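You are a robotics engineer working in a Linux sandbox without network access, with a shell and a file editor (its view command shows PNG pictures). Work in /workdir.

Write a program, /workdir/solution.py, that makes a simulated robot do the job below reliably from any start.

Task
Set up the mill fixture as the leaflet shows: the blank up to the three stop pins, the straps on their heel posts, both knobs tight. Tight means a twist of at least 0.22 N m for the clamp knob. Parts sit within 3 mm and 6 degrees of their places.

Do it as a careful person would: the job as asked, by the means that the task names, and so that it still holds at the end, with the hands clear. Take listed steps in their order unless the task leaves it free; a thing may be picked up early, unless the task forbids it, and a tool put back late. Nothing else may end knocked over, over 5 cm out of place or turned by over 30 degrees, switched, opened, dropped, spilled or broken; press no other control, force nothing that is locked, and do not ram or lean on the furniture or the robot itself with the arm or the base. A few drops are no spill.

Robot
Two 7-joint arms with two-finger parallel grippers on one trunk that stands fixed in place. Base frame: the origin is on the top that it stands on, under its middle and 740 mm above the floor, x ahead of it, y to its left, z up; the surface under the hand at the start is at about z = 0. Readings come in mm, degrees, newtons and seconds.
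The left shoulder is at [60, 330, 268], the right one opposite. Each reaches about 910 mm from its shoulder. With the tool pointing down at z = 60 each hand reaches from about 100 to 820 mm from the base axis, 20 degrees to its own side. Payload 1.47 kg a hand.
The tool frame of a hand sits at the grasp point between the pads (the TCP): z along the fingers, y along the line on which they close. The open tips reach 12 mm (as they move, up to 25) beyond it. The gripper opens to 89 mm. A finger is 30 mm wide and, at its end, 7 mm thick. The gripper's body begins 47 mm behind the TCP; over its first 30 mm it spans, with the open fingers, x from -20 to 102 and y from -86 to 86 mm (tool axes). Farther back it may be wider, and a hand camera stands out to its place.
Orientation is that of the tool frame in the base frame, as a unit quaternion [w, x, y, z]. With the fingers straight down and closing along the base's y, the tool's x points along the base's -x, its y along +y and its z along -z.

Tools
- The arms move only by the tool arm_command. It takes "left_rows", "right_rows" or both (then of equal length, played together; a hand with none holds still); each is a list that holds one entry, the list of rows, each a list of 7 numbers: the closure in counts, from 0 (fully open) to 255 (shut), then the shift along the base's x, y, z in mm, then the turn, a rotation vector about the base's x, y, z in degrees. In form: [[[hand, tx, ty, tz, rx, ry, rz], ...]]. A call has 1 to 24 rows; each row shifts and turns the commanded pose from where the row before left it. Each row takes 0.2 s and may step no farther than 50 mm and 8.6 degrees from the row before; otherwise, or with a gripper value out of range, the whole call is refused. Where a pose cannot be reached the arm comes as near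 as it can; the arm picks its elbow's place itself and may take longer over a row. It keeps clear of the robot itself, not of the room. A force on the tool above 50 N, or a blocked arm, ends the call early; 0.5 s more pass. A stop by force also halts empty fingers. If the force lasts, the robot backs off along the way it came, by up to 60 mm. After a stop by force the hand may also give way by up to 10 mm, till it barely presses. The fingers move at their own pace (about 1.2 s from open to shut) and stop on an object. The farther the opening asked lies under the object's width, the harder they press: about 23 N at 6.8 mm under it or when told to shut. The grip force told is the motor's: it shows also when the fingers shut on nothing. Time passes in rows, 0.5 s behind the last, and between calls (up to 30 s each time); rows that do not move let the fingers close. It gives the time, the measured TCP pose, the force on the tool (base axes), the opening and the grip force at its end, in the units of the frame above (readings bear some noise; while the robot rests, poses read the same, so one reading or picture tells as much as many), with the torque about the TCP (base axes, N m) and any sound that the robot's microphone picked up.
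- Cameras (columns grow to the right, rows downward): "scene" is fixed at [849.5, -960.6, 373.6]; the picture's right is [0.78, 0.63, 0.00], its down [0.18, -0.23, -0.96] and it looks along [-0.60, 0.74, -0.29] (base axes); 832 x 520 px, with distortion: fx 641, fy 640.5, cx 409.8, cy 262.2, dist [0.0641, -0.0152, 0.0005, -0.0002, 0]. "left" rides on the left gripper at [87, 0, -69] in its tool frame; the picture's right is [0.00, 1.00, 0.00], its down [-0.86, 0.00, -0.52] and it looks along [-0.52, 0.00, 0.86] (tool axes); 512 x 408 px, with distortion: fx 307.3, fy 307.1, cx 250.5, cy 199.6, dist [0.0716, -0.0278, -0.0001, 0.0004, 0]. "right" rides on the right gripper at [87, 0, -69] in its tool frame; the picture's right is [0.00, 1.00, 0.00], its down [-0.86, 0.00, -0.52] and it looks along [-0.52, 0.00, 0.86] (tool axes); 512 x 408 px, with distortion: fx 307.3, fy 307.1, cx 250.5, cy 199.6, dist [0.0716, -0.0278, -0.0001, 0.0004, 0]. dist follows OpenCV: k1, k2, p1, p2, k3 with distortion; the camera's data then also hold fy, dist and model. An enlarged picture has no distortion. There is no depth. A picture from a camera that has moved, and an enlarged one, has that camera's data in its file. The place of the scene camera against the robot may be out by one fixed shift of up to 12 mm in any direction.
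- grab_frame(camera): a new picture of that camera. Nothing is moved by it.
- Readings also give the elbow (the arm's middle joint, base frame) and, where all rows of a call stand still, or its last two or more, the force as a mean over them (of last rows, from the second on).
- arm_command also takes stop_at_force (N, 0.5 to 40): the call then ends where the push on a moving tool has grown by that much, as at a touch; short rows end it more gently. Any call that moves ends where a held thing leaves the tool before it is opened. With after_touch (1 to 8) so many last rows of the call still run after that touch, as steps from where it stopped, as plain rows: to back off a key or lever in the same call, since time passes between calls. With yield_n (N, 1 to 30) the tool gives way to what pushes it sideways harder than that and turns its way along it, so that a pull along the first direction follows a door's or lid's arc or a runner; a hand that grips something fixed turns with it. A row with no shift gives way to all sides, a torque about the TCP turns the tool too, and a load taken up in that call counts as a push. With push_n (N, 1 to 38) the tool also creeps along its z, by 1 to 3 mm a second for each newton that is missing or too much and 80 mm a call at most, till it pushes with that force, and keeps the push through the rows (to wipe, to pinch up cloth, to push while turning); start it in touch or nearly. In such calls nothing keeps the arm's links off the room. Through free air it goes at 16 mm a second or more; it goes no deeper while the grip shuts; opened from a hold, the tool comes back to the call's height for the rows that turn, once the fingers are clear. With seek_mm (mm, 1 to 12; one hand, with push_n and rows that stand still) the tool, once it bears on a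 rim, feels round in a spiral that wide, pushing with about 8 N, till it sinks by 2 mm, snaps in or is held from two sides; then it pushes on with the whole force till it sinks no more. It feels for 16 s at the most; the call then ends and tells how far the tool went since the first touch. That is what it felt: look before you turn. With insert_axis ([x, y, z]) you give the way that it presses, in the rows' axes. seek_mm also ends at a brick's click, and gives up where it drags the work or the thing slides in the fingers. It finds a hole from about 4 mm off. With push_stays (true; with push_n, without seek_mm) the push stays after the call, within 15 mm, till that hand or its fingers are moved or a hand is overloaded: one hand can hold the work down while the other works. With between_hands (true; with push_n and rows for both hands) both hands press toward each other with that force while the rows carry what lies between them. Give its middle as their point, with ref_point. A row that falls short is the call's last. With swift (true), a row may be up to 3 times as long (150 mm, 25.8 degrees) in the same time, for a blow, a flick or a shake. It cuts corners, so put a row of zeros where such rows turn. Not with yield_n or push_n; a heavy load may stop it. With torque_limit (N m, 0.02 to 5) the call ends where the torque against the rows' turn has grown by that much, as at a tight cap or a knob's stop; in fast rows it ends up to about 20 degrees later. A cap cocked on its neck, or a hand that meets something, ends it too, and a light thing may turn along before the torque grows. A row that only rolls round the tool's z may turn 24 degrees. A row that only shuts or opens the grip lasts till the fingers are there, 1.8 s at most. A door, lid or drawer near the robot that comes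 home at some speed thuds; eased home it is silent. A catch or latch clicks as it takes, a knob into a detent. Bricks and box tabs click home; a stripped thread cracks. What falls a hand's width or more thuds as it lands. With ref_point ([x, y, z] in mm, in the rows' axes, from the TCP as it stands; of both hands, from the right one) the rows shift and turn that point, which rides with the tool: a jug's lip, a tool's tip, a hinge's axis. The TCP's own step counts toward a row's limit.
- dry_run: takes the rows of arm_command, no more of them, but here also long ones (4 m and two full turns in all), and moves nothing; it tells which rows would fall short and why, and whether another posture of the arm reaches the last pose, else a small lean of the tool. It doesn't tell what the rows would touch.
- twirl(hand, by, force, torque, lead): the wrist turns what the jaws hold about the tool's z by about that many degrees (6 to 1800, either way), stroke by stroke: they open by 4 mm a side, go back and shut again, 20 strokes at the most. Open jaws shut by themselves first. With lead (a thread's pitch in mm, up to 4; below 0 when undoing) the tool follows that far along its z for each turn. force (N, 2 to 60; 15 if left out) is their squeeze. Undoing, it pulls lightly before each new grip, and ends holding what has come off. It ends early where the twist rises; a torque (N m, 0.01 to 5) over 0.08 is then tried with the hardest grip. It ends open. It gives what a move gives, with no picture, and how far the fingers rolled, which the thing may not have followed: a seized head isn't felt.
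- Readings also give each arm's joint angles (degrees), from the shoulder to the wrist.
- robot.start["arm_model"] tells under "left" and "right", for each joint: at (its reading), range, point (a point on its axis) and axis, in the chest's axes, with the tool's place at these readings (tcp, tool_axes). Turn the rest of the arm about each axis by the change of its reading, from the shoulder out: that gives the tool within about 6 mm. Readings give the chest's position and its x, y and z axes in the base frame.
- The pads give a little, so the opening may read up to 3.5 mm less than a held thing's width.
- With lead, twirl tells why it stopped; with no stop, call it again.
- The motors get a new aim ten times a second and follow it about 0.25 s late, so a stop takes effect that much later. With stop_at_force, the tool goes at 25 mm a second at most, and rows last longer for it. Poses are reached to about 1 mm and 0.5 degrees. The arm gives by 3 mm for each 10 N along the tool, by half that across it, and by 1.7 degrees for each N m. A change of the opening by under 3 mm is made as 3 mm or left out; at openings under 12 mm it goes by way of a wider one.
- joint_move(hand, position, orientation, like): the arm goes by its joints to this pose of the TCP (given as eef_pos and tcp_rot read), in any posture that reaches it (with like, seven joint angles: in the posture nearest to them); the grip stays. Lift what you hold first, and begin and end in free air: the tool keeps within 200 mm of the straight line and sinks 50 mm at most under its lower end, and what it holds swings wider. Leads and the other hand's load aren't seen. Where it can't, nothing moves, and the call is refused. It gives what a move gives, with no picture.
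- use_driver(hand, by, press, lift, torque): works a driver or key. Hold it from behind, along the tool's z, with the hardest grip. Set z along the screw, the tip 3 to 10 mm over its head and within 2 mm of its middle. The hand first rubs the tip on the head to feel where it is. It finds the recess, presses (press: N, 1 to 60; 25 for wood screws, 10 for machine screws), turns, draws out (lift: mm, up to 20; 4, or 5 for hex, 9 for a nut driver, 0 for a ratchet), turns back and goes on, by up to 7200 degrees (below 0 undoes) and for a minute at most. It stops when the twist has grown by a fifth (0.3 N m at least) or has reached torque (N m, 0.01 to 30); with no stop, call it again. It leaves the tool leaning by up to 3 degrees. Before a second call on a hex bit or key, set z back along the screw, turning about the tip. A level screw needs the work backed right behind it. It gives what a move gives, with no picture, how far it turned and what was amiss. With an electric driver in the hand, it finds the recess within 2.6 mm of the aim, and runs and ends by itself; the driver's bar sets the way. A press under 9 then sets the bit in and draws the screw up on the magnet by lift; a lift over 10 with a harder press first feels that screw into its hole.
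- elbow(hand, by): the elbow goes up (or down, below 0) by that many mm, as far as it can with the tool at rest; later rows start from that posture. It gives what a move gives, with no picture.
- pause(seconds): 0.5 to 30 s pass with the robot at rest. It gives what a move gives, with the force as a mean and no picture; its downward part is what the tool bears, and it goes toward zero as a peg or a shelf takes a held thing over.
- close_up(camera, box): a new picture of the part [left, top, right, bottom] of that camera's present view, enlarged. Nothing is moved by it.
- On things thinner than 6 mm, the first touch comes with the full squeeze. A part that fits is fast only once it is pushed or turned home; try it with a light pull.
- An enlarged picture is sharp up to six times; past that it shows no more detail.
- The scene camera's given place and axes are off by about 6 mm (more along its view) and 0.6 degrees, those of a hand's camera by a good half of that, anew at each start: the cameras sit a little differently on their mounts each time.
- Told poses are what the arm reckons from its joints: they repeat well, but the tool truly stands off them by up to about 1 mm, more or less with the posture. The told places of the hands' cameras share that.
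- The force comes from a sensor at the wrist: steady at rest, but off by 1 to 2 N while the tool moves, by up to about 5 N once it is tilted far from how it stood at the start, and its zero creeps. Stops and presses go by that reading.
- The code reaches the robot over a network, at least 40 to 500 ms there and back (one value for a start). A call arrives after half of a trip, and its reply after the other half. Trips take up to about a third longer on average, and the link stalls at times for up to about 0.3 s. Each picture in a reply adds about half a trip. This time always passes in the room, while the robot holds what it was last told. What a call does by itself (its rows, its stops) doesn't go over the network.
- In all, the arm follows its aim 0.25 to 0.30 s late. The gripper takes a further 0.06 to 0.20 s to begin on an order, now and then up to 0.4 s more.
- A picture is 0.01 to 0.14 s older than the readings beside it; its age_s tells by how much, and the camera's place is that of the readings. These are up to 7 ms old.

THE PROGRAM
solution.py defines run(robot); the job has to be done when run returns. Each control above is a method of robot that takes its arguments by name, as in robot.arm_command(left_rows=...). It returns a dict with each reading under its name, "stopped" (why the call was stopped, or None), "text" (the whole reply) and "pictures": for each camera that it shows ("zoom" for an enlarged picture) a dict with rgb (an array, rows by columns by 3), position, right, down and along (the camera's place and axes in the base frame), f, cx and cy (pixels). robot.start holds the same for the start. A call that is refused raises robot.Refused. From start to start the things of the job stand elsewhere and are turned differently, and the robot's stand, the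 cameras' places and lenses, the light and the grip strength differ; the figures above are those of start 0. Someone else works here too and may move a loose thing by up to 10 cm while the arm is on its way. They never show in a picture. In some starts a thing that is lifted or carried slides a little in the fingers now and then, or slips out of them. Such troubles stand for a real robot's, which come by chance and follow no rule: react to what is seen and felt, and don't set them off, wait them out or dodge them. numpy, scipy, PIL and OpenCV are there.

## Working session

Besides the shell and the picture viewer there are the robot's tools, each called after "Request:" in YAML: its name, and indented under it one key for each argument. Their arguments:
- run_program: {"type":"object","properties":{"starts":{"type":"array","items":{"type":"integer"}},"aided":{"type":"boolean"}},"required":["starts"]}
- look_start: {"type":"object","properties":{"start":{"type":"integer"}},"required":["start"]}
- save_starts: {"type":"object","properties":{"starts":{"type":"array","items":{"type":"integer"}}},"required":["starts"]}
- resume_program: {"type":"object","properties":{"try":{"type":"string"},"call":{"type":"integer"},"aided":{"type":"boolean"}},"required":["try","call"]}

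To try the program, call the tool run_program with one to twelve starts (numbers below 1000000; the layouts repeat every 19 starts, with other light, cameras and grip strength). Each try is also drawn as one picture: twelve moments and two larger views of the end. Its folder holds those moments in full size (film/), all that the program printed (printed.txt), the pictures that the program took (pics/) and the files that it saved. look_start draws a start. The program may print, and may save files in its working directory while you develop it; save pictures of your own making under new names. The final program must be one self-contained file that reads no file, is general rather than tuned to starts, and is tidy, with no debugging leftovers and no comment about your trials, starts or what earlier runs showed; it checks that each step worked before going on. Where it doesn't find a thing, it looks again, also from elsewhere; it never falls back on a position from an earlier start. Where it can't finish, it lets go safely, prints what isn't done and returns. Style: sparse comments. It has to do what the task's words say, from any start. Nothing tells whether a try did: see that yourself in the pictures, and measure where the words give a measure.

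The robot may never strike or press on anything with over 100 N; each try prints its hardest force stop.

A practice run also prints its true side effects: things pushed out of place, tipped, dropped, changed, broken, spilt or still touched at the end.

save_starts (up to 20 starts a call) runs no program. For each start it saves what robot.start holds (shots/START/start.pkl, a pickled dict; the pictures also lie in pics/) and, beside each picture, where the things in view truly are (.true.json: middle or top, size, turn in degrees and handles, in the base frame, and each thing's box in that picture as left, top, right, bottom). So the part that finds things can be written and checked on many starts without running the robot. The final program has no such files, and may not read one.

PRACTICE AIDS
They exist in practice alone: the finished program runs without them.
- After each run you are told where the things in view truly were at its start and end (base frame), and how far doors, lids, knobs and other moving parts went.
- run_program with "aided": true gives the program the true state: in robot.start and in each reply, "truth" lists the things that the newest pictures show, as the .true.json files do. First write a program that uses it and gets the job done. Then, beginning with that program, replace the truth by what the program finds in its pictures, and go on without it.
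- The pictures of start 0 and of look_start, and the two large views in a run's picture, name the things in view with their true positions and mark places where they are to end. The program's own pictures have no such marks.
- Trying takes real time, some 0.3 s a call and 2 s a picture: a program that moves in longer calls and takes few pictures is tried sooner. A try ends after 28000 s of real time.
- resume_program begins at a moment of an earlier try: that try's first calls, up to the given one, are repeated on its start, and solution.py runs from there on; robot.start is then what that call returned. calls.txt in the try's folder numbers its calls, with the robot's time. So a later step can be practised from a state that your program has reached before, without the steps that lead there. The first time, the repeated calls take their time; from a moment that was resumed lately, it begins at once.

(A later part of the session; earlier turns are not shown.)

```bash
cd /workdir; cat src/10_geometry* src/20_robot* src/25_shapes* src/30_view*
```

```text
"""Sets up the mill fixture: stop pins, blank, heel posts, straps, knobs, height puck."""
from collections import Counter, namedtuple
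from copy import copy
from itertools import chain, islice, product

import cv2
import numpy as np
from scipy import ndimage
from scipy.sparse.csgraph import dijkstra
from scipy.spatial.transform import Rotation

X, Y, Z = np.eye(3)


class Trouble(Exception):
    """A step did not work out, and may be tried again."""


class Stuck(Exception):
    """The job cannot go on."""


# ---------------------------------------------------------------- geometry (mm, degrees, 4x4 poses)

def turn(axis, degrees):
    return Rotation.from_rotvec(np.multiply.outer(np.radians(degrees), axis)).as_matrix()


def pose(position=(0, 0, 0), frame=None):
    T = np.eye(4)
    T[:3, 3] = position
    if frame is not None:
        T[:3, :3] = frame
    return T


def spin(axis, degrees):
    return pose(frame=turn(axis, degrees))


def flat(x, y, yaw=0.0, z=0.0):
    return pose((x, y, z), turn(Z, yaw))


def raised(T, height):
    return pose((0, 0, height)) @ T


def inverse(T):
    return np.linalg.inv(T)


def apply(T, points):
    return np.asarray(points, float) @ T[:3, :3].T + T[:3, 3]


def heading(T):
    return np.degrees(np.arctan2(T[1, 0], T[0, 0]))


def upright(T):
    """Whether its z is plumb, either way up."""
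    return abs(T[2, 2]) > 0.9


def overturned(T):
    return T[2, 2] < -0.9


def rotvec(frame):
    return Rotation.from_matrix(frame).as_rotvec(degrees=True)


def twist(six):
    return pose(six[:3], Rotation.from_rotvec(six[3:6], degrees=True).as_matrix())


def norm(v, **options):
    return np.linalg.norm(v, axis=-1, **options)


def apart(a, b):
    return norm(a[:2, 3] - b[:2, 3])


def lattice(*axes):
    return np.stack(np.meshgrid(*axes, indexing="ij"), -1).reshape(-1, len(axes)).astype(float)


def around(point, half):
    return point + lattice((-half, half), (-half, half), [0])


def disc(reach, step):
    """Level shifts of up to that reach."""
    line = np.arange(-(reach // step), reach // step + 1) * step
    shifts = lattice(line, line, [0])
    return shifts[norm(shifts) <= reach + step / 2]


class Solid:
    """A rectangle with round corners, drawn out along its z: a box or a cylinder."""

    def __init__(self, T, half, corner=0.0, berth=18.0):
        self.T, self.half, self.corner, self.berth = T, np.array(half, float), corner, berth

    def at(self, T):
        return type(self)(T @ self.T, self.half, self.corner, self.berth)

    def shunned(self, berth):
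        """The same solid, for a passing arm to keep that far from."""
        return type(self)(self.T, self.half, self.corner, berth)

    def distance(self, points):
        d = np.abs((points - self.T[:3, 3]) @ self.T[:3, :3]) - self.half
        a, b, up = d[..., 0] + self.corner, d[..., 1] + self.corner, d[..., 2]
        side = np.hypot(np.maximum(a, 0), np.maximum(b, 0)) + np.minimum(np.maximum(a, b), 0) - self.corner
        return np.hypot(np.maximum(side, 0), np.maximum(up, 0)) + np.minimum(np.maximum(side, up), 0)

    def hides(self, points, eye, grow=0.0):
        """Which of the points it hides from the eye."""
        start = (points - self.T[:3, 3]) @ self.T[:3, :3]
        way = (eye - points) @ self.T[:3, :3] + 1e-9
        half = np.copysign(self.half + grow, way)
        first, last = ((-half - start) / way).max(-1), ((half - start) / way).min(-1)
        radius = norm(self.half[:2] - self.corner) + self.corner + grow
        square = np.sum(way[..., :2] ** 2, -1)
        middle = -np.sum(start[..., :2] * way[..., :2], -1) / square
        chord = np.sqrt(np.maximum(middle ** 2 + (radius ** 2 - np.sum(start[..., :2] ** 2, -1)) / square, 0))
        return np.maximum(np.maximum(first, middle - chord), 0) < np.minimum(np.minimum(last, middle + chord), 1)


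class Limb(Solid):
    """A cylinder with round ends."""

    def distance(self, points):
        local = np.abs((points - self.T[:3, 3]) @ self.T[:3, :3])
        return norm(np.maximum(local - self.half + self.corner, 0)) - self.corner


def block(x0, x1, y0, y1, z0, z1):
    low, high = np.array([x0, y0, z0], float), np.array([x1, y1, z1], float)
    return Solid(pose((low + high) / 2), np.abs(high - low) / 2)


def rod(a, b, radius):
    a, b = np.array(a, float), np.array(b, float)
    frame = Rotation.align_vectors([b - a], [Z])[0].as_matrix()
    return Solid(pose((a + b) / 2, frame), (radius, radius, norm(b - a) / 2), radius)


def limb(a, b, radius):
    core = rod(a, b, radius)
    return Limb(core.T, core.half + radius * Z, radius)


def pillar(radius, z0, z1, x=0.0, y=0.0):
    return Solid(pose((x, y, (z0 + z1) / 2)), (radius, radius, (z1 - z0) / 2), radius)


def hidden(solids, points, eye, grow=0.0):
    covered = np.zeros(points.shape[:-1], bool)
    for solid in solids:
        covered |= solid.hides(points, eye, grow)
    return covered


def nearest(solids, points):
    gap = np.full(points.shape[:-1], 1e3)
    for solid in solids:
        gap = np.minimum(gap, solid.distance(points))
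    return gap


# ---------------------------------------------------------------- the robot's body

OPEN = 88.8
TABLE = block(-2000, 2000, -2000, 2000, -500, 0)
TRUNK = [rod((0, 0, 0), (0, 0, 45), 44), rod((0, 0, 45), (0, 0, 80), 40), block(-98, 58, -32, 32, 68, 108),
         rod((0, 0, 90), (-205, 0, 900), 22).shunned(55)]
SWEEP = np.array([1, 1, 0.8, 1, 0.6, 0.6, 0.25])
LENS = pose((86.8, 0, -69.2), np.array([[0, 1, 0], [-0.8558, 0, -0.5173], [-0.5173, 0, 0.8558]]).T)


def tool_frame(yaw, tilt=0.0):
    """Fingers down; a positive tilt raises the camera's side."""
    return turn(Z, yaw) @ turn(Y, 180.0 + tilt)


def fingertip(width):
    """How far the tips reach beyond the TCP at this opening."""
    return np.sqrt(55.0 ** 2 - (width / 2 - 8.9) ** 2) - 30.0


def finger_solids(width):
    tip, w = fingertip(width), width / 2
    return [block(-15, 15, s * w, s * (w + thick), tip - far, tip - near) for s in (-1, 1)
            for thick, near, far in ((6.5, 0, 21), (12, 21, 42), (38, 42, 100))]


def hand_balls(width):
    """Rows of x, y, z and radius that cover the hand, in the tool's frame."""
    tip, w = fingertip(width), width / 2
    across = np.linspace(-15, 15, 5)
    groups = [(lattice(across, (-w - 7, -w, w, w + 7), (tip, tip - 9)), 0),
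              (lattice((-11, 0, 11), (-w - 6, w + 6), (tip - 22, tip - 32)), 6.5),
              (lattice((-8, 8), (-w - 12, w + 12), (tip - 46,)), 12),
              (lattice((0,), (-w - 24, w + 24), (tip - 64,)), 23),
              (lattice((0,), (-26, 0, 26), (-76,)), 31),
              (lattice((0,), (-14, 14), (-110, -145, -180, -210)), 45),
              (lattice((-46,), (0,), (-100, -120)), 26),
              (lattice((96,), (0,), (-84,)), 26), (lattice((62,), (0,), (-108,)), 18)]
    return np.vstack([np.c_[points, np.full(len(points), radius)] for points, radius in groups])


def hand_bulk(width):
    """The same with the space between the fingers filled."""
    between = lattice([0], np.linspace(-width / 2, width / 2, 5), [fingertip(width) - 14], [14])
    return np.vstack([hand_balls(width), between])


def hand_bottom(tool, width):
    balls = hand_balls(width)
    return (apply(tool, balls[:, :3])[:, 2] - balls[:, 3]).min()


def berths(solids):
    """How far a passing arm keeps from each of the solids, and last from itself."""
    return np.array([solid.berth for solid in solids] + [30.0])


class Chain:
    """Kinematics of one arm, for many postures at once."""

    def __init__(self, model, chest):
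        self.at = np.array(model["at"], float)
        self.low, self.high = np.array(model["range"], float).T
        self.points = np.array(model["point"], float) + chest
        self.axes = np.array(model["axis"], float) / norm(model["axis"], keepdims=True)
        self.tcp = np.array(model["tcp"], float) + chest
        self.frame = Rotation.from_matrix(np.array(model["tool_axes"], float).T).as_matrix()
        self.shoulder = self.points[0]
        foot = self.shoulder[:2]
        self.column = [pillar(74, 0, 170, *foot).shunned(30), pillar(54, 170, 315, *foot).shunned(45),
                       block(-95, 0, -25, 25, 0, 65).at(flat(*foot))]

    def forward(self, q):
        q = np.atleast_2d(q)
        T = np.tile(np.eye(4), (len(q), 1, 1))
        R, t = T[:, :3, :3].copy(), np.zeros((len(q), 3))
        points, axes = np.empty((2, len(q), 7, 3))
        for j in range(7):
            axes[:, j], points[:, j] = R @ self.axes[j], R @ self.points[j] + t
            R = R @ turn(self.axes[j], q[:, j] - self.at[j])
            t = points[:, j] - R @ self.points[j]
        T[:, :3, :3], T[:, :3, 3] = R @ self.frame, R @ self.tcp + t
        return T, points, axes

    def solve(self, goals, q, steps=25):
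        """Joint angles near q for each goal, and which of them reach it well inside the joints' ranges."""
        q = np.array(q, float)
        weight = np.array([1, 1, 0.3, 1, 1, 1, 1])
        for _ in range(steps):
            T, points, axes = self.forward(q)
            miss = np.c_[(goals[:, :3, 3] - T[:, :3, 3]) / 300,
                         np.radians(rotvec(goals[:, :3, :3] @ T[:, :3, :3].transpose(0, 2, 1)))]
            Jt = np.concatenate([np.cross(axes, T[:, None, :3, 3] - points) / 300, axes], 2) * weight[:, None]
            step = (Jt @ np.linalg.solve(Jt.transpose(0, 2, 1) @ Jt + 5e-4 * np.eye(6), miss[..., None]))[..., 0]
            q += np.degrees(step * weight * np.minimum(1, 0.5 / (np.abs(step).max(1, keepdims=True) + 1e-9)))
            q[:, 6] = (q[:, 6] + 180) % 360 - 180
            q[:, :6] = np.clip(q[:, :6], self.low[:6], self.high[:6])
        inside = ((q > self.low + 7) & (q < self.high - 7)).all(1) & (q[:, 3] > 38)
        return q, inside & (norm(miss) < 2e-3)

    def postures(self, goals):
        """All postures found for the goals: the goal's index and the joint angles."""
        wrist = goals[:, :3, 3] - 247 * goals[:, :3, 2] - self.shoulder
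        bearing = np.degrees(np.arctan2(wrist[:, 1], wrist[:, 0])) * self.axes[0, 2]
        near = np.flatnonzero(norm(wrist[:, :2]) < 330)
        index = [np.flatnonzero(norm(wrist) < 730), near, near]
        seeds = [(0, 10, 0, 115, 0, 60, 0), (-25, -10, 0, 150, 120, -30, 0), (25, -10, 0, 150, -120, -30, 0)]
        q = np.vstack([np.add(seed, np.outer(bearing[i], np.eye(7)[0])) for seed, i in zip(seeds, index)])
        index = np.concatenate(index)
        if not len(index):
            return index, q
        q, reached = self.solve(goals[index], q)
        return index[reached], q[reached]

    def bones(self, q):
        """The links as lines with a radius: three of the shoulder, three round the elbow, two of the wrist."""
        T, points, axes = self.forward(q)
        shoulder, elbow, wrist = points[:, 1], points[:, 3], points[:, 5]
        inward, at_elbow, at_wrist = (axes[:, j] * self.axes[0, 2] for j in (1, 3, 5))
        up, on = (axes[:, j] * np.sign(np.sum(axes[:, j] * way, 1, keepdims=True))
                  for j, way in ((2, elbow - shoulder), (4, wrist - elbow)))
        return T, [(shoulder, shoulder + 75 * inward, 50),
                   (shoulder + 75 * inward, shoulder + 75 * inward + 115 * up, 50),
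                   (shoulder + 115 * up, shoulder + 285 * up, 53),
                   (elbow + 25 * at_elbow, elbow - 70 * at_elbow, 53),
                   (elbow - 70 * at_elbow, wrist - 275 * on - 70 * at_elbow, 50),
                   (wrist - 275 * on, wrist - 150 * on, 48),
                   (wrist - 130 * on - 50 * at_wrist, wrist - 50 * at_wrist, 36),
                   (wrist, T[:, :3, 3] - 247 * T[:, :3, 2], 48)]

    def solids(self, q, width=OPEN):
        T, bones = self.bones(q)
        hand = [limb((0, 0, -247), (0, 0, -110), 58), Solid(pose((25, 0, -100)), (97, 40, 46), 25),
                Solid(pose((0, 0, -42)), (31, max(width / 2 + 47, 57), 67), 20)]
        links = [limb(a[0], b[0], radius) for a, b, radius in bones] + [solid.at(T[0]) for solid in hand]
        return [link.shunned(50) for link in links]

    def gaps(self, q, balls, solids):
        """Each posture's gap to each of the solids, and last to the arm itself."""
        T, bones = self.bones(q)
        hand = np.einsum("nij,kj->nki", T[:, :3, :3], balls[:, :3]) + T[:, None, :3, 3]
        points = np.hstack([np.linspace(a, b, 4, axis=1) for a, b, _ in bones] + [hand])
        radii = np.r_[np.repeat([radius for *_, radius in bones], 4), balls[:, 3]]
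        own = (nearest(self.column, points[:, 24:]) - radii[24:]).min(1)
        far = np.r_[np.zeros(32, bool), balls[:, 2] > -130]
        for k, which in ((0, np.s_[24:]), (1, np.s_[24:]), (2, np.s_[28:]), (5, far), (6, far)):
            a, b, radius = bones[k]
            arms, line = points[:, which] - a[:, None], (b - a)[:, None]
            along = np.clip(np.sum(arms * line, 2, keepdims=True) / norm(line, keepdims=True) ** 2, 0, 1)
            own = np.minimum(own, (norm(arms - along * line) - radii[which]).min(1) - radius)
        return np.stack([(solid.distance(points) - radii).min(1) for solid in solids] + [own], 1)

    def clearance(self, q, balls, solids):
        return self.gaps(q, balls, solids).min(1)

    def crowding(self, q, balls, solids):
        """How far each posture comes inside the berths of the solids."""
        return (berths(solids) - self.gaps(q, balls, solids)).max(1)

    def waypoints(self, start, goal, count):
        """Postures that a way round may lead through: near the straight one, and folded ones."""
        random = np.random.default_rng(0)
        q = start + random.uniform(0, 1, (count, 1)) * (goal - start)
        spread = random.choice((4, 10, 20), (count, 1))
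        q += spread * (random.normal(0, (1, 1, 0.4, 1, 0.6, 0.6, 2), q.shape) + (0, -0.6, 0, -0.2, 0, 0.8, 0))
        folded = q[::2]
        folded[:, [1, 3, 6]] = random.uniform((-75, 115, -160), (-10, 165, 160), (len(folded), 3))
        folded[:, 5] = 180 - folded[:, 1] - folded[:, 3] - random.uniform(-10, 25, len(folded))
        folded[:, [2, 4]] *= random.uniform(0, 1, (len(folded), 1))
        return np.clip(q, np.maximum(self.low + 8, (-180, -180, -180, 45, -180, -180, -180)), self.high - 8)

    def route(self, start, goal, balls, solids):
        """Postures to pass on the way to the goal, or None."""
        ends = self.gaps(np.array([start, goal]), balls, solids)
        if ends[1].min() < 0:
            return None

        def free(a, b):
            return (self.gaps(np.linspace(a, b, int(norm((b - a) * SWEEP) / 2) + 3), balls, solids) > need).all()

        for share, count in ((1, 300), (0.5, 1200)):
            need = np.minimum(share * berths(solids), ends.min(0) - 1.5)
            if free(start, goal):
                return [goal]
            nodes = self.waypoints(start, goal, count)
            nodes = np.vstack([start, goal, nodes[(self.gaps(nodes, balls, solids) > need + 3).all(1)]])
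            path = shortest(nodes, norm((nodes[:, None] - nodes) * SWEEP), free)
< truncated lines 362-417 >
...ns):
        self.solids = solids
        self.skins = [(points + np.array(levels)[:, :1, None] * normals + np.array(levels)[:, 1:, None] * Z, normals)
                      for (points, normals), *levels in skins]
        self.points = np.vstack([rings.reshape(-1, 3) for rings, _ in self.skins])
        self.middle = self.points[:, 2].max() / 2 * Z
        self.radius = norm(self.points - self.middle).max()

    def at(self, T):
        return [solid.at(T) for solid in self.solids]

    def edges(self, T, view, count, screens=()):
        """About that many points on the edges that the view shows, in its own frame, and their normals there."""
        eye = apply(inverse(T), view.eye)
        pieces = []
        for rings, normals in self.skins:
            pieces += [(ring, (np.roll(ring, -1, 0) - np.roll(ring, 1, 0)) / 2) for ring in rings]
            for lower, upper in zip(rings, rings[1:]):
                facing = np.sum(np.cross(np.cross(Z, normals), upper - lower) * (eye - lower), 1)
                for k in np.flatnonzero((facing > 0) != (np.roll(facing, 1) > 0)):
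                    k -= abs(facing[k - 1]) < abs(facing[k])
                    if upper[k, 2] - lower[k, 2] > 2:
                        pieces.append((np.linspace(lower[k], upper[k], 30), np.tile((upper[k] - lower[k]) / 30, (30, 1))))
        points, steps = (np.vstack(column) for column in zip(*pieces))
        pixels = view.project(apply(T, points))
        along = view.project(apply(T, points + steps)) - pixels
        seen = view.holds(pixels) & ~hidden(self.solids, points, eye, -0.12)
        points, along = points[seen], along[seen]
        length = np.cumsum(norm(along))
        keep = np.unique(np.searchsorted(length, (np.arange(count) + 0.5) / count * length[-1])) if len(length) else []
        points, along = points[keep], along[keep]
        seen = ~hidden([*view.fingers, *screens], apply(T, points), view.eye, -0.3)
        return points[seen], (along / norm(along, keepdims=True))[seen, ::-1] * (1, -1)


DECK = 20.0
PIN_HOLES = [(-47.3, 0.0), (-22.0, 27.3), (22.0, 27.3)]
POST_HOLES = [(-91.0, 0.0), (91.0, 0.0)]
STUDS = [(-64.0, 0.0), (64.0, 0.0)]
STUD_TOP = 66.0
POCKET = (36.0, -42.0)

PLATE = Shape([block(-120, 120, -60, 60, 0, DECK)] + [pillar(3.9, DECK, STUD_TOP, *at) for at in STUDS],
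              [(oblong(240, 120, 3), (0, 0), (0, DECK))]
              + [(circle(r, *at), (0, DECK + 0.15)) for r, at in product((5.3, 8.15), PIN_HOLES)]
              + [(circle(r, *at), (0, DECK + 0.15)) for r, at in product((6.3, 10.1), POST_HOLES)]
              + [(circle(r, *POCKET), (0, DECK + 0.15)) for r in (13.45, 16)]
              + [(circle(6.9, *at), (0, DECK + 0.15)) for at in product((-106, 106), (-46, 46))]
              + [(circle(0, *at), (3.9, DECK + 2), (3.9, STUD_TOP - 1.2), (2.7, STUD_TOP)) for at in STUDS])
PIN = Shape([pillar(3.9, 0, 13), pillar(7, 13, 30), pillar(6, 30, 31)],
            [(circle(), (2.7, 0), (3.9, 1.2), (3.9, 13), (7, 13), (7, 30), (6, 31))])
POST = Shape([pillar(4.9, 0, 13), pillar(9, 13, 37.4), pillar(3.5, 37.4, 44.8), pillar(2.3, 44.8, 46)],
             [(circle(), (3.7, 0), (4.9, 1.2), (4.9, 13), (9, 13), (9, 37.4), (3.5, 38), (3.5, 44.8), (2.3, 46))])
BLANK = Shape([block(-40, 40, -20, 20, 0, 25)], [(oblong(80, 40, 0.6), (0, 0), (0, 25))])
STRAP = Shape([Solid(pose(5 * Z), (36, 12, 4.4), 3)],
              [(oblong(72, 24, 3), (0, 0.6), (0, 9.4))]
              + [(circle(r, x), (0, z)) for (r, x), z in product(((4.6, -2), (4.1, 25)), (0.6, 9.4))])
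KNOB = Shape([pillar(9, 0.5, 11), pillar(14, 11, 22)] + [pillar(5.5, 11, 22, *at) for at in circle(13.2)[0][::18, :2]],
             [(circle(), (9, 0.5), (9, 11)), (circle(16.4, lobes=2.33), (0, 11), (0, 22.1), (-1, 23)),
              (circle(4.35), (0, 23)), (circle(4.35), (0, 0.5))])
PUCK = Shape([pillar(12, 0, 35), pillar(9, 35, 38)], [(circle(), (12, 1), (12, 35), (9, 38))])
RACK_HOLES = [(x, 0.0) for x in range(-80, 81, 40)]
RACK = Shape([block(-100, 100, -30, 30, 0, 22)],
             [(oblong(200, 60, 2), (0, 0), (0, 22))] + [(circle(5, *at), (0, 22)) for at in RACK_HOLES])
SHEET = Shape([block(-210, 210, -151, 151, -8, 0)], [(oblong(420, 302, 0.1), (0, 0))])
LEAN = pose(1.5 * Z) @ spin(X, 60) @ pose(151 * Y)
EASEL = block(-210, 210, 110, 195, 0, 170)


def rests(shape, *ways):
    """The poses that a shape lies in on a level top: each way is a frame and the step of its yaws."""
    poses = []
    for frame, yaws in ways:
        middle, lowest = frame @ shape.middle, 0.0 if frame is UP else (shape.points @ frame[2]).min()
        poses += [spin(Z, yaw) @ pose((-middle[0], -middle[1], -lowest), frame) for yaw in yaws]
    return poses


UP, OVER, LYING, ON_EDGE = np.eye(3), turn(X, 180), turn(Y, -90), turn(X, 90)
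ROUND = range(0, 360, 10)

# tint, spot: its colour against the wood's and the size of that patch; shank: how deep it stands in a hole;
# turns: the yaws that leave it alike; pinches: axis, width, place (along, up) and awkwardness of each grip
Kind = namedtuple("Kind", "name count shape tint spot shank rests turns pinches")
ANY = range(0, 360, 15)
KINDS = [
    Kind("rack", 1, RACK, (-0.29, 0.0), 22, 0, rests(RACK, (UP, range(0, 180, 3))), [0], []),
    Kind("knob", 2, KNOB, (-0.67, -0.95), 10, 0,
         rests(KNOB, (UP, range(0, 72, 8)), (OVER, range(0, 72, 8)), (LYING, ROUND), (turn(Y, -54.5), ROUND)),
         range(0, 360, 72), [(Y, 35.6, 0, 18, 0), (Y, 35.6, 4, 13, 20), (Z, 22.5, 0, 11.7, 30)]),
    Kind("strap", 2, STRAP, (1.0, -0.36), 12, 0, rests(STRAP, (UP, range(0, 360, 5)), (ON_EDGE, range(0, 360, 5))), [0],
         [(Y, 24, 0, 7, 0), (Y, 24, 24, 7, 24), (Y, 24, -24, 7, 24), (Z, 10, 0, 5, 0), (Z, 10, 24, 5, 24),
          (Z, 10, -24, 5, 24), (X, 72, 0, 7, 40)]),
    Kind("puck", 1, PUCK, (0.33, 0.5), 8, 0, rests(PUCK, (UP, [0]), (LYING, ROUND)), ANY,
         [(Y, 24, 0, 27, 0), (Y, 24, 0, 33, 40), (Y, 24, 0, 4, 40), (Z, 38, 0, 19, 30)]),
    Kind("blank", 1, BLANK, (0.3, -0.04), 15, 0, rests(BLANK, (UP, range(0, 180, 4)), (ON_EDGE, range(0, 180, 4))), [0, 180],
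         [(Y, 40, 0, 12.5, 0), (Y, 40, 22, 12.5, 22), (Y, 40, -22, 12.5, 22), (Z, 25, 0, 12.5, 0), (Z, 25, 22, 12.5, 22),
          (Z, 25, -22, 12.5, 22), (X, 80, 0, 12.5, 40)]),
    Kind("post", 2, POST, (-0.43, 0.19), 6, 13, rests(POST, (UP, [0]), (LYING, ROUND)), ANY,
         [(Y, 18, 0, 27, 0), (Y, 18, 0, 35, 40), (Y, 18, 0, 15, 40), (Z, 46, 0, 23, 30)]),
    Kind("pin", 3, PIN, (0.33, -0.05), 4.5, 13, rests(PIN, (UP, [0]), (OVER, [0]), (LYING, ROUND)), ANY,
         [(Y, 14, 0, 24, 0), (Y, 14, 0, 28, 40), (Y, 14, 0, 15, 40), (Z, 31, 0, 15.5, 30)])]
KIND = {kind.name: kind for kind in KINDS}

# T: the part's pose on the plate; start: where it is let go, against that; entry: how far above there it may touch
Seat = namedtuple("Seat", "name kind T entry start", defaults=[pose()])
SEATS = [Seat(f"stop pin {n}", KIND["pin"], flat(*at, z=DECK - 13), 13) for n, at in enumerate(PIN_HOLES, 1)]
BLANK_SEAT = Seat("blank", KIND["blank"], flat(-0.3, 0.3, z=DECK), 0, flat(3, -13))
SEATS += [BLANK_SEAT]
SEATS += [Seat(f"heel post {n}", KIND["post"], flat(*at, z=DECK - 13), 13) for n, at in enumerate(POST_HOLES, 1)]
SEATS += [Seat(f"strap {n}", KIND["strap"], flat(u, 0, yaw, DECK + 25), 21) for n, u, yaw in ((1, -66, 180), (2, 66, 0))]
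SEATS += [Seat(f"knob {n}", KIND["knob"], flat(*at, z=DECK + 35), 3, pose(8 * Z)) for n, at in enumerate(STUDS[::-1], 1)]
SEATS += [Seat("height puck", KIND["puck"], flat(*POCKET, z=DECK - 16), 16)]


class Part:
    def __init__(self, kind, T):
        self.kind, self.T, self.seat = kind, T, None

    @property
    def middle(self):
        return apply(self.T, self.kind.shape.middle)

    @property
    def solids(self):
        return self.kind.shape.at(self.T)


# ---------------------------------------------------------------- pictures

FAINT = 0.012


class View:
    """An enlarged picture of a hand camera, with the camera's pose and the fingers that hide part of it."""

    def __init__(self, picture, lens_error, width):
        self.rgb = np.asarray(picture["rgb"], np.float32)
        self.f, self.centre = picture["f"], np.array([picture["cx"], picture["cy"]])
        self.size = np.array(self.rgb.shape[1::-1])
        self.told = pose(picture["position"], np.array([picture[k] for k in ("right", "down", "along")]).T)
        self.tool = self.told @ inverse(LENS)
        self.fingers = [s.at(self.tool) for s in finger_solids(width)]
        self.T = self.told @ twist(lens_error)
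        self.eye = self.T[:3, 3]
        smooth = cv2.GaussianBlur(np.log(self.rgb + 20), (0, 0), 0.9)
        slopes = np.array([cv2.Scharr(smooth, -1, *order, scale=1 / 32) for order in ((1, 0), (0, 1))])
        soft = np.array([cv2.GaussianBlur(slope, (0, 0), 3) for slope in slopes])
        ramp = (slopes * soft).sum((0, 3)) / ((slopes ** 2).sum((0, 3)) + 1e-9)
        self.slopes = slopes * np.clip(2 - 2 * ramp, 0, 1)[..., None]

    def pixels(self, local):
        return self.centre + self.f * local[..., :2] / np.maximum(local[..., 2:], 1.0)

    def project(self, points):
        return self.pixels((np.asarray(points, float) - self.eye) @ self.T[:3, :3])

    def ground(self, pixels, z):
        """Where the pixels' rays meet the level z."""
        rays = np.c_[(np.reshape(pixels, (-1, 2)) - self.centre) / self.f, np.ones(np.size(pixels) // 2)]
        rays = rays @ self.T[:3, :3].T
        return self.eye + rays * (z - self.eye[2]) / np.minimum(rays[:, 2:], -1e-3)

    def holds(self, pixels, border=2):
        return ((pixels > border) & (pixels < self.size - 1 - border)).all(-1)

    def scale(self, point):
        """Pixels per mm at a point."""
        return self.f / max(np.dot(point - self.eye, self.T[:3, 2]), 1.0)

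    def lines(self, blur):
        """Direction (as a doubled angle) and sureness of the sharp edges, spread over about that many pixels."""
        across, down = self.slopes
        field = np.dstack([(across ** 2 - down ** 2).mean(2), 2 * (across * down).mean(2)])
        field /= (across ** 2 + down ** 2).mean(2)[..., None] + FAINT ** 2
        return (cv2.GaussianBlur(field, (0, 0), blur) - cv2.GaussianBlur(field, (0, 0), 2 * blur + 4)) * np.hypot(1.3, 0.6 * blur)

    def crossings(self, pixels, normals, reach):
        """Offset and sureness of the edges met within reach along each normal."""
        offsets = np.arange(-reach - 1, reach + 1.1, 0.75)
        across, down = (sample(slope, pixels[:, None] + offsets[:, None] * normals[:, None]) for slope in self.slopes)
        rise = norm(across * normals[:, :1, None] + down * normals[:, 1:, None]) / np.sqrt(3)
        steep = (across ** 2 + down ** 2).mean(2)
        before, here, after = rise[:, :-2], rise[:, 1:-1], rise[:, 2:]
        peak = (here > before) & (here >= after)
        shift = peak * 0.375 * (after - before) / np.maximum(2 * here - before - after, 1e-9)
        return offsets[1:-1] + shift, peak * (here ** 2 / (steep[:, 1:-1] + FAINT ** 2)) ** 2


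def sample(image, pixels):
    """The image's values at pixel places of any shape."""
    places = np.asarray(pixels, np.float32).reshape(-1, 2)
    rows = len(places) // 1024 + 1
    values = cv2.remap(image, np.resize(places, (rows, 1024, 2)), None, cv2.INTER_LINEAR)
    return values.reshape(-1, *image.shape[2:])[:len(places)].reshape(*np.shape(pixels)[:-1], *image.shape[2:])


def match(view, shape, poses, shifts, blur, screens=(), count=90):
    """Tries each pose with each shift; gives score and pose of the likely ones, the best first."""
    field = view.lines(max(blur * view.scale(poses[0][:3, 3]), 0.6)).astype(np.float32)
    moves = (shifts @ view.T[:3, :3]).astype(np.float32)
    found = []
    for T in poses:
        points, normals = shape.edges(T, view, count, screens)
        if len(points) > count / 4:
            local = apply(inverse(view.T) @ T, points).astype(np.float32) + moves[:, None]
            doubled = np.c_[normals[:, 0] ** 2 - normals[:, 1] ** 2, 2 * normals.prod(1)]
            scores = sample(field, view.pixels(local)).reshape(len(moves), -1) @ doubled.ravel()
            for _ in range(3):
                best = shifts[scores.argmax()]
                found.append((scores.max() / np.sqrt(count * len(points)), pose(best) @ T))
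                scores[norm(shifts - best) < 3 * blur] = 0
    return sorted(found, key=lambda entry: -entry[0])


def align(views, shape, place, freedom, reach, screens=(), count=200):
    """Fits the numbers x, each about as free as told, so that place(x, view) lies on the edges in the views.

    Gives x and the share of the shape's edges that were found."""
    freedom = np.array(freedom, float)
    x = np.zeros(len(freedom))
    for spread in (reach, reach / 3, 0):
        rows = []
        for view in views:
            T = place(x, view)
            points, normals = shape.edges(T, view, count, screens)
            pixels = view.project(apply(T, points))
            moved = [view.project(apply(place(x + step, view), points)) - pixels for step in np.diag(freedom / 100)]
            wide = max(spread * view.scale(apply(T, shape.middle)), 1.6)
            rows.append((100 * np.einsum("kni,ni->nk", moved, normals), *view.crossings(pixels, normals, 2 * wide), wide))
        if sum(len(row[0]) for row in rows) < count / 6:
            return x, 0.0
        step = np.zeros(len(x))
        for narrow in np.geomspace(1, 0.4, 8):
            A, b = np.eye(len(x)), -x / np.maximum(freedom, 1e-9)
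            for slope, offsets, sure, wide in rows:
                weights = sure * np.exp(-0.5 * ((offsets - (slope @ step)[:, None]) / (wide * narrow)) ** 2)
                weights /= (weights.sum(1, keepdims=True) + 0.15) * (wide * narrow) ** 2
                A += slope.T @ (slope * weights.sum(1, keepdims=True))
                b += slope.T @ (weights * offsets).sum(1)
            step = np.linalg.solve(A, b)
        x += step * freedom
    hits = [(sure * np.exp(-0.5 * ((offsets - (slope @ step)[:, None]) / 1.3) ** 4)).max(1)
            for slope, offsets, sure, _ in rows]
    return x, np.concatenate(hits).mean()


def settle(views, shape, T, freedom=(5, 5, 0, 0, 0, 5), reach=2.0, screens=(), axes=np.eye(3)):
    """The pose near T that fits the views, free to shift along and turn about the axes, and how well it fits."""
    pivot = pose(apply(T, shape.middle), axes)
    rest = inverse(pivot) @ T
    x, quality = align(views, shape, lambda x, view: pivot @ twist(x) @ rest, freedom, reach, screens)
    return pivot @ twist(x) @ rest, quality


def locate(view, shape, poses, shifts, freedom, screens=(), axes=np.eye(3)):
    """The best fit among the poses and shifts in a close view, and its quality."""
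    fits = [settle([view], shape, T, freedom, 1.2, screens, axes) for _, T in match(view, shape, poses, shifts, 0.5, screens)[:6]]
    return max(fits, key=lambda fit: fit[1], default=(poses[0], 0.0))
```

```bash
cd /workdir; sed -n 180,217p src/20_robot.py; sed -n 1,24p src/25_shapes.py; cat src/35_finding.py src/40_arm.py
```

```text
        for share, count in ((1, 300), (0.5, 1200)):
            need = np.minimum(share * berths(solids), ends.min(0) - 1.5)
            if free(start, goal):
                return [goal]
            nodes = self.waypoints(start, goal, count)
            nodes = np.vstack([start, goal, nodes[(self.gaps(nodes, balls, solids) > need + 3).all(1)]])
            path = shortest(nodes, norm((nodes[:, None] - nodes) * SWEEP), free)
            if path:
                return path
        return None


def shortest(nodes, lengths, free):
    """The nodes to pass from the first one to the second, by free steps; or None."""
    near = lengths.argsort(1).argsort(1) < 20
    near[:2] = lengths[:2].argsort(1).argsort(1) < 60
    costs, checked = np.where(near | near.T, lengths ** 1.5, 0), set()
    while len(checked) < 300:
        following = dijkstra(costs, indices=1, return_predecessors=True)[1]
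        path = [0]
        while following[path[-1]] >= 0:
            path.append(following[path[-1]])
        if path[-1] != 1:
            return None
        for a, b in set(zip(path, path[1:])) - checked:
            checked.add((a, b))
            if not free(nodes[a], nodes[b]):
                costs[a, b] = costs[b, a] = 0
        if costs[path[:-1], path[1:]].all():
            kept = [0]
            while kept[-1] < len(path) - 1:
                kept.append(next(k for k in range(len(path) - 1, 0, -1)
                                 if k == kept[-1] + 1 or free(nodes[path[kept[-1]]], nodes[path[k]])))
            return [nodes[path[k]] for k in kept[1:]]
    return None


# ---------------------------------------------------------------- the things of the job

def circle(radius=0.0, x=0.0, y=0.0, lobes=0.0):
    """An outline: points and outward normals."""
    angles = np.arange(0, 360, 4.0)
    normals = turn(Z, angles) @ X
    points = normals * (radius + lobes * np.cos(np.radians(5 * angles)))[:, None] + (x, y, 0)
    if lobes:
        normals = np.cross(np.roll(points, -1, 0) - np.roll(points, 1, 0), Z)
    return points, normals / norm(normals, keepdims=True)


def oblong(length, width, corner):
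    ends = np.array([(1, 1, 0), (-1, 1, 0), (-1, -1, 0), (1, -1, 0)]) * (length / 2 - corner, width / 2 - corner, 0)
    points, normals = [], []
    for k in range(4):
        side = np.linspace(ends[k], ends[(k + 1) % 4], 40)[1:-1]
        normals.append(turn(Z, 90 * k + np.r_[0:91:15, np.full(38, 90)]) @ X)
        points.append(np.vstack([np.tile(ends[k], (7, 1)), side]) + corner * normals[-1])
    return np.vstack(points), np.vstack(normals)


class Shape:
    """Solids that fill a thing, and its skins: an outline each, with its growth and height at every edge."""
def find_plate(view):
    """The plate's pose from a wide picture, or None."""
    cells = lattice(np.arange(-100, 900, 8), np.arange(-700, 700, 8), [DECK]).reshape(125, 175, 3)
    pixels = view.project(cells)
    seen = view.holds(pixels) & ~hidden(view.fingers, cells, view.eye, 4)
    light = sample(view.rgb.max(2), pixels)
    dark = ndimage.uniform_filter((seen & (light < 0.55 * np.median(light[seen]))).astype(float), 13)
    for _ in range(4):
        at = cells[np.unravel_index(dark.argmax(), dark.shape)]
        dark[norm(cells - at) < 130] = 0
        found = match(view, PLATE, [flat(*at[:2], yaw) for yaw in range(0, 360, 4)], disc(80, 4), 2.5, count=120)
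        if found and found[0][0] > 0.45:
            T, quality = settle([view], PLATE, found[0][1], (5, 5, 3, 0.3, 0.3, 5), 4)
            if quality > 0.7:
                return flat(*T[:2, 3], heading(T))
    return None


def find_leaflet(view, plate):
    """The pose of the leaflet's lower edge, behind the plate, or None."""
    poses = [plate @ flat(0, 180, yaw) @ LEAN for yaw in range(-24, 25, 2)]
    found = match(view, SHEET, poses, disc(230, 5), 4, count=120)
    if found and found[0][0] > 0.3:
        T, quality = settle([view], SHEET, found[0][1], (10, 10, 3, 0.3, 0.3, 2), 8)
        if quality > 0.8:
            T = T @ inverse(LEAN)
            return flat(*T[:2, 3], heading(T))
    return None


def freedom(kind, T):
    """How a part that rests at T may be out: along the top, and in yaw unless that makes no difference."""
    return 3, 3, 0, 0, 0, 0 if kind.turns is ANY and upright(T) else 4


def chroma(rgb):
    red, green, blue = np.moveaxis(np.log(rgb + 4), -1, 0)
    return np.stack([blue - red, 2 * green - red - blue], -1)


def likeness(tints, tint):
    """About 1 where the colours stand off the wood's as that tint does, and 0 for wood and other colours."""
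    along, aside = tints @ tint / np.dot(tint, tint), tints @ (tint[1], -tint[0]) / np.dot(tint, tint)
    return np.clip(np.minimum(along, np.maximum(2.8 - along, 0)) - np.maximum(np.abs(aside) - 0.25, 0), 0, 1)


def tints(view, known, plate):
    """The colours of every second pixel against the wood's, nil for known things and the plate; and the wood's own."""
    ground = view.ground(lattice(*[np.arange(0, side, 2) for side in view.size[::-1]])[:, ::-1], 0)
    rgb = cv2.GaussianBlur(view.rgb, (0, 0), 1.2)[::2, ::2]
    mask = (hidden(known, ground, view.eye, 3) | hidden(view.fingers, ground, view.eye, 1.5)).reshape(rgb.shape[:2])
    steel = plate.hides(ground, view.eye, 3).reshape(mask.shape)
    bare = rgb[~(mask | steel)] if not (mask | steel).all() else rgb.reshape(-1, 3)
    wood = np.median(chroma(bare), 0)
    mask |= steel & (rgb.max(2) < 0.45 * np.median(bare.max(1)))
    return (chroma(rgb) - wood) * ~mask[..., None], wood


def spots(view, kind, colours):
    """The points at which patches of a kind's colour and size lie, the plainest first."""
    alike = likeness(colours, kind.tint)
    size = kind.spot * view.f / view.eye[2] / 2
    patch = ndimage.gaussian_filter(alike, size) - ndimage.gaussian_filter(alike, 3 * size)
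    peaks = np.argwhere((patch == ndimage.maximum_filter(patch, int(4 * size) + 1)) & (patch > 0.12))
    return list(view.ground(2.0 * peaks[np.argsort(-patch[tuple(peaks.T)]), ::-1], kind.shape.middle[2]))


def coloured(view, kind, T, wood):
    """Whether a fair share of the part at T has its kind's colour."""
    inside = kind.shape.middle + np.multiply.outer((0.5, 0.8), kind.shape.points[::7] - kind.shape.middle)
    pixels = view.project(apply(T, inside.reshape(-1, 3)))
    colours = chroma(sample(cv2.GaussianBlur(view.rgb, (0, 0), 2.5), pixels)) - wood
    return np.percentile(likeness(colours, kind.tint) * view.holds(pixels), 88) > 0.45


# ---------------------------------------------------------------- moving and looking

CLUTTER = 80.0
HOVER = CLUTTER + 24
PARK = np.array([0.0, -50, 0, 132, 0, 98, 0])


class Arm:
    """One arm with its gripper and camera. Poses are those that its camera reckons with."""

    def __init__(self, robot, side):
        self.robot, self.side = robot, side
        self.chain = Chain(robot.start["arm_model"][side], np.array(robot.start["chest position"], float))
        self.lens_error = np.zeros(6)
        self.offset = np.zeros(3)
        self.wood = np.zeros(2)
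        self.opening, self.way = OPEN, Z
        self.read(robot.start)
        self.aim = self.told

    def read(self, reply):
        self.reply = reply
        value = {key[len(self.side) + 1:]: v for key, v in reply.items() if key.startswith(self.side + "_")}
        self.told = pose(value["eef_pos"], Rotation.from_quat(np.roll(value["tcp_rot"], -1)).as_matrix())
        self.joints = np.array(value["joint angles"], float)
        self.width = value["gripper_width"]
        self.force = np.array(value.get("mean force", value["wrist_force"]), float)
        self.moment = np.array(value["moment"], float)

    @property
    def tool(self):
        return pose(self.offset) @ self.told

    @property
    def solids(self):
        return self.chain.column + self.chain.solids(self.joints, self.width)

    def effort(self, q):
        return np.abs(q - self.joints) @ SWEEP

    def rest(self, seconds=0.5):
        self.read(self.robot.pause(seconds=seconds))

    def travel(self, goal, solids, load=(), tries=3):
        """Goes by the joints round the solids; tells whether it got there."""
        if np.abs(goal - self.joints).max() < 1:
            return True
        path = self.chain.route(self.joints, goal, np.vstack([hand_bulk(self.width), *load]), solids)
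        if path is None:
            return False
        self.way = Z
        steps = [q for start, end in zip([self.joints] + path, path)
                 for q in np.linspace(start, end, int(np.abs(end - start)[:6].max() // 50) + 2)[1:]]
        for q in steps[:-1]:
            if not self.swing(q):
                return False
            if np.abs(q - self.joints).max() > 20:
                return tries > 1 and self.travel(goal, solids, load, tries - 1)
        return self.swing(goal)

    def swing(self, q, splits=2):
        """One move by the joints; where that is refused, it goes by halves, and at last straight."""
        T = self.chain.forward(q)[0][0]
        try:
            self.read(self.robot.joint_move(
                hand=self.side, position=T[:3, 3].tolist(), like=q.tolist(),
                orientation=np.roll(Rotation.from_matrix(T[:3, :3]).as_quat(), 1).tolist()))
        except self.robot.Refused:
            if splits:
                return self.swing((self.joints + q) / 2, splits - 1) and self.swing(q, splits - 1)
            return self.can_move(T) and self.move(T)
        self.aim = self.told if self.reply["stopped"] else T
        return not self.reply["stopped"]

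    def rows(self, goal, step=40.0, still=0):
        shift = goal[:3, 3] - self.offset - self.aim[:3, 3]
        swing = rotvec(goal[:3, :3] @ self.aim[:3, :3].T)
        count = int(max(np.ceil(norm(shift) / step), np.ceil(norm(swing) / 8.4), 1))
        closure = float(np.clip((OPEN - self.opening) / 0.3495, 0, 255))
        return [[closure, *(shift / count).tolist(), *(swing / count).tolist()]] * count + [[closure] + [0.0] * 6] * still

    def can_move(self, goal):
        reply = self.robot.dry_run(**{self.side + "_rows": [self.rows(goal)[:24]]})
        return "fall short" not in reply["text"]

    def move(self, goal, step=40.0, still=0, **options):
        """Goes straight to the goal; tells whether nothing stopped it."""
        rows = self.rows(goal, step, still)
        self.aim = pose(-self.offset) @ goal
        for k in range(0, len(rows), 24):
            self.read(self.robot.arm_command(**{self.side + "_rows": [rows[k:k + 24]]}, **options))
            if self.reply["stopped"] or "out of reach" in self.reply["text"]:
                self.aim = self.told
                return False
        return True

    def shift(self, vector, **options):
        return self.move(pose(self.offset + vector) @ self.aim, **options)

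    def withdraw(self, load_bottom=HOVER):
        """Lifts the hand back the way it came down, or else outwards, clear of all that may lie on the bench.

        It begins slowly, and opens the fingers if they are caught."""
        level = self.tool[2, 3] + HOVER - min(hand_bottom(self.tool, self.width), load_bottom)
        if level - self.tool[2, 3] > 30 and not self.shift(18 * self.way, step=4.5) and "force" in (self.reply["stopped"] or ""):
            self.grip(self.width + 12)
        outwards = [(self.tool[:3, 3] - origin) * (1, 1, 0) for origin in (self.chain.shoulder, 0)]
        for way in [self.way] + [Z + 0.7 * line / norm(line) for line in outwards]:
            if level - self.tool[2, 3] < 10 or self.shift((level - self.tool[2, 3]) * way, step=20):
                return
            if "out of reach" not in self.reply["text"]:
                return

    def roll(self, degrees, centre, rise=0.0):
        """Turns the tool about the plumb line through a point, clockwise from above."""
        pieces = int(abs(degrees) // (168 if norm(centre[:2] - self.tool[:2, 3]) < 1 else 42)) + 1
        step = pose(centre + rise / pieces * Z) @ spin(Z, -degrees / pieces) @ pose(-centre)
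        return all(self.move(step @ pose(self.offset) @ self.aim) for _ in range(pieces))

    def twirl(self, degrees, lead, torque):
        """Tells whether the twist rose to that torque."""
        self.read(self.robot.twirl(hand=self.side, by=degrees, lead=lead, torque=torque))
        self.aim, self.opening = self.told, self.width
        return "rose to the torque" in (self.reply["stopped"] or "")

    def hone(self, goal):
        """Goes straight to the goal and takes out what the motors leave over."""
        if not self.move(goal, still=2):
            return False
        for _ in range(3):
            miss, swing = goal[:3, 3] - self.tool[:3, 3], goal[:3, :3] @ self.told[:3, :3].T
            if norm(miss) > 0.2 or norm(rotvec(swing)) > 0.3:
                self.move(pose(self.aim[:3, 3] + self.offset + miss, swing @ self.aim[:3, :3]), still=2)
        return norm(goal[:3, 3] - self.tool[:3, 3]) < 1.5

    def grip(self, opening):
        self.opening = float(np.clip(opening, 0, OPEN))
        self.shift(np.zeros(3))

    def look(self, points=None, box=(0, 0, 512, 408)):
        """An enlarged picture of the points, or of a box of the camera's view."""
        if points is not None:
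            local = apply(inverse(self.tool @ LENS @ twist(self.lens_error)), points)
            ray = local[:, :2] / np.maximum(local[:, 2:], 20)
            pixels = 307.2 * ray * (1 + 0.06 * np.minimum(norm(ray, keepdims=True), 1) ** 2) + (250.5, 199.6)
            half = np.array([256, 204]) * np.clip((np.ptp(pixels, axis=0) / (512, 408)).max(), 1 / 6, 1)
            middle = np.clip((pixels.min(0) + pixels.max(0)) / 2, half, (512, 408) - half)
            box = np.r_[middle - half, middle + half]
        reply = self.robot.close_up(camera=self.side, box=[int(round(edge)) for edge in box])
        view = View(reply["pictures"]["zoom"], self.lens_error, self.width)
        self.offset = view.tool[:3, 3] - self.told[:3, 3]
        return view
```

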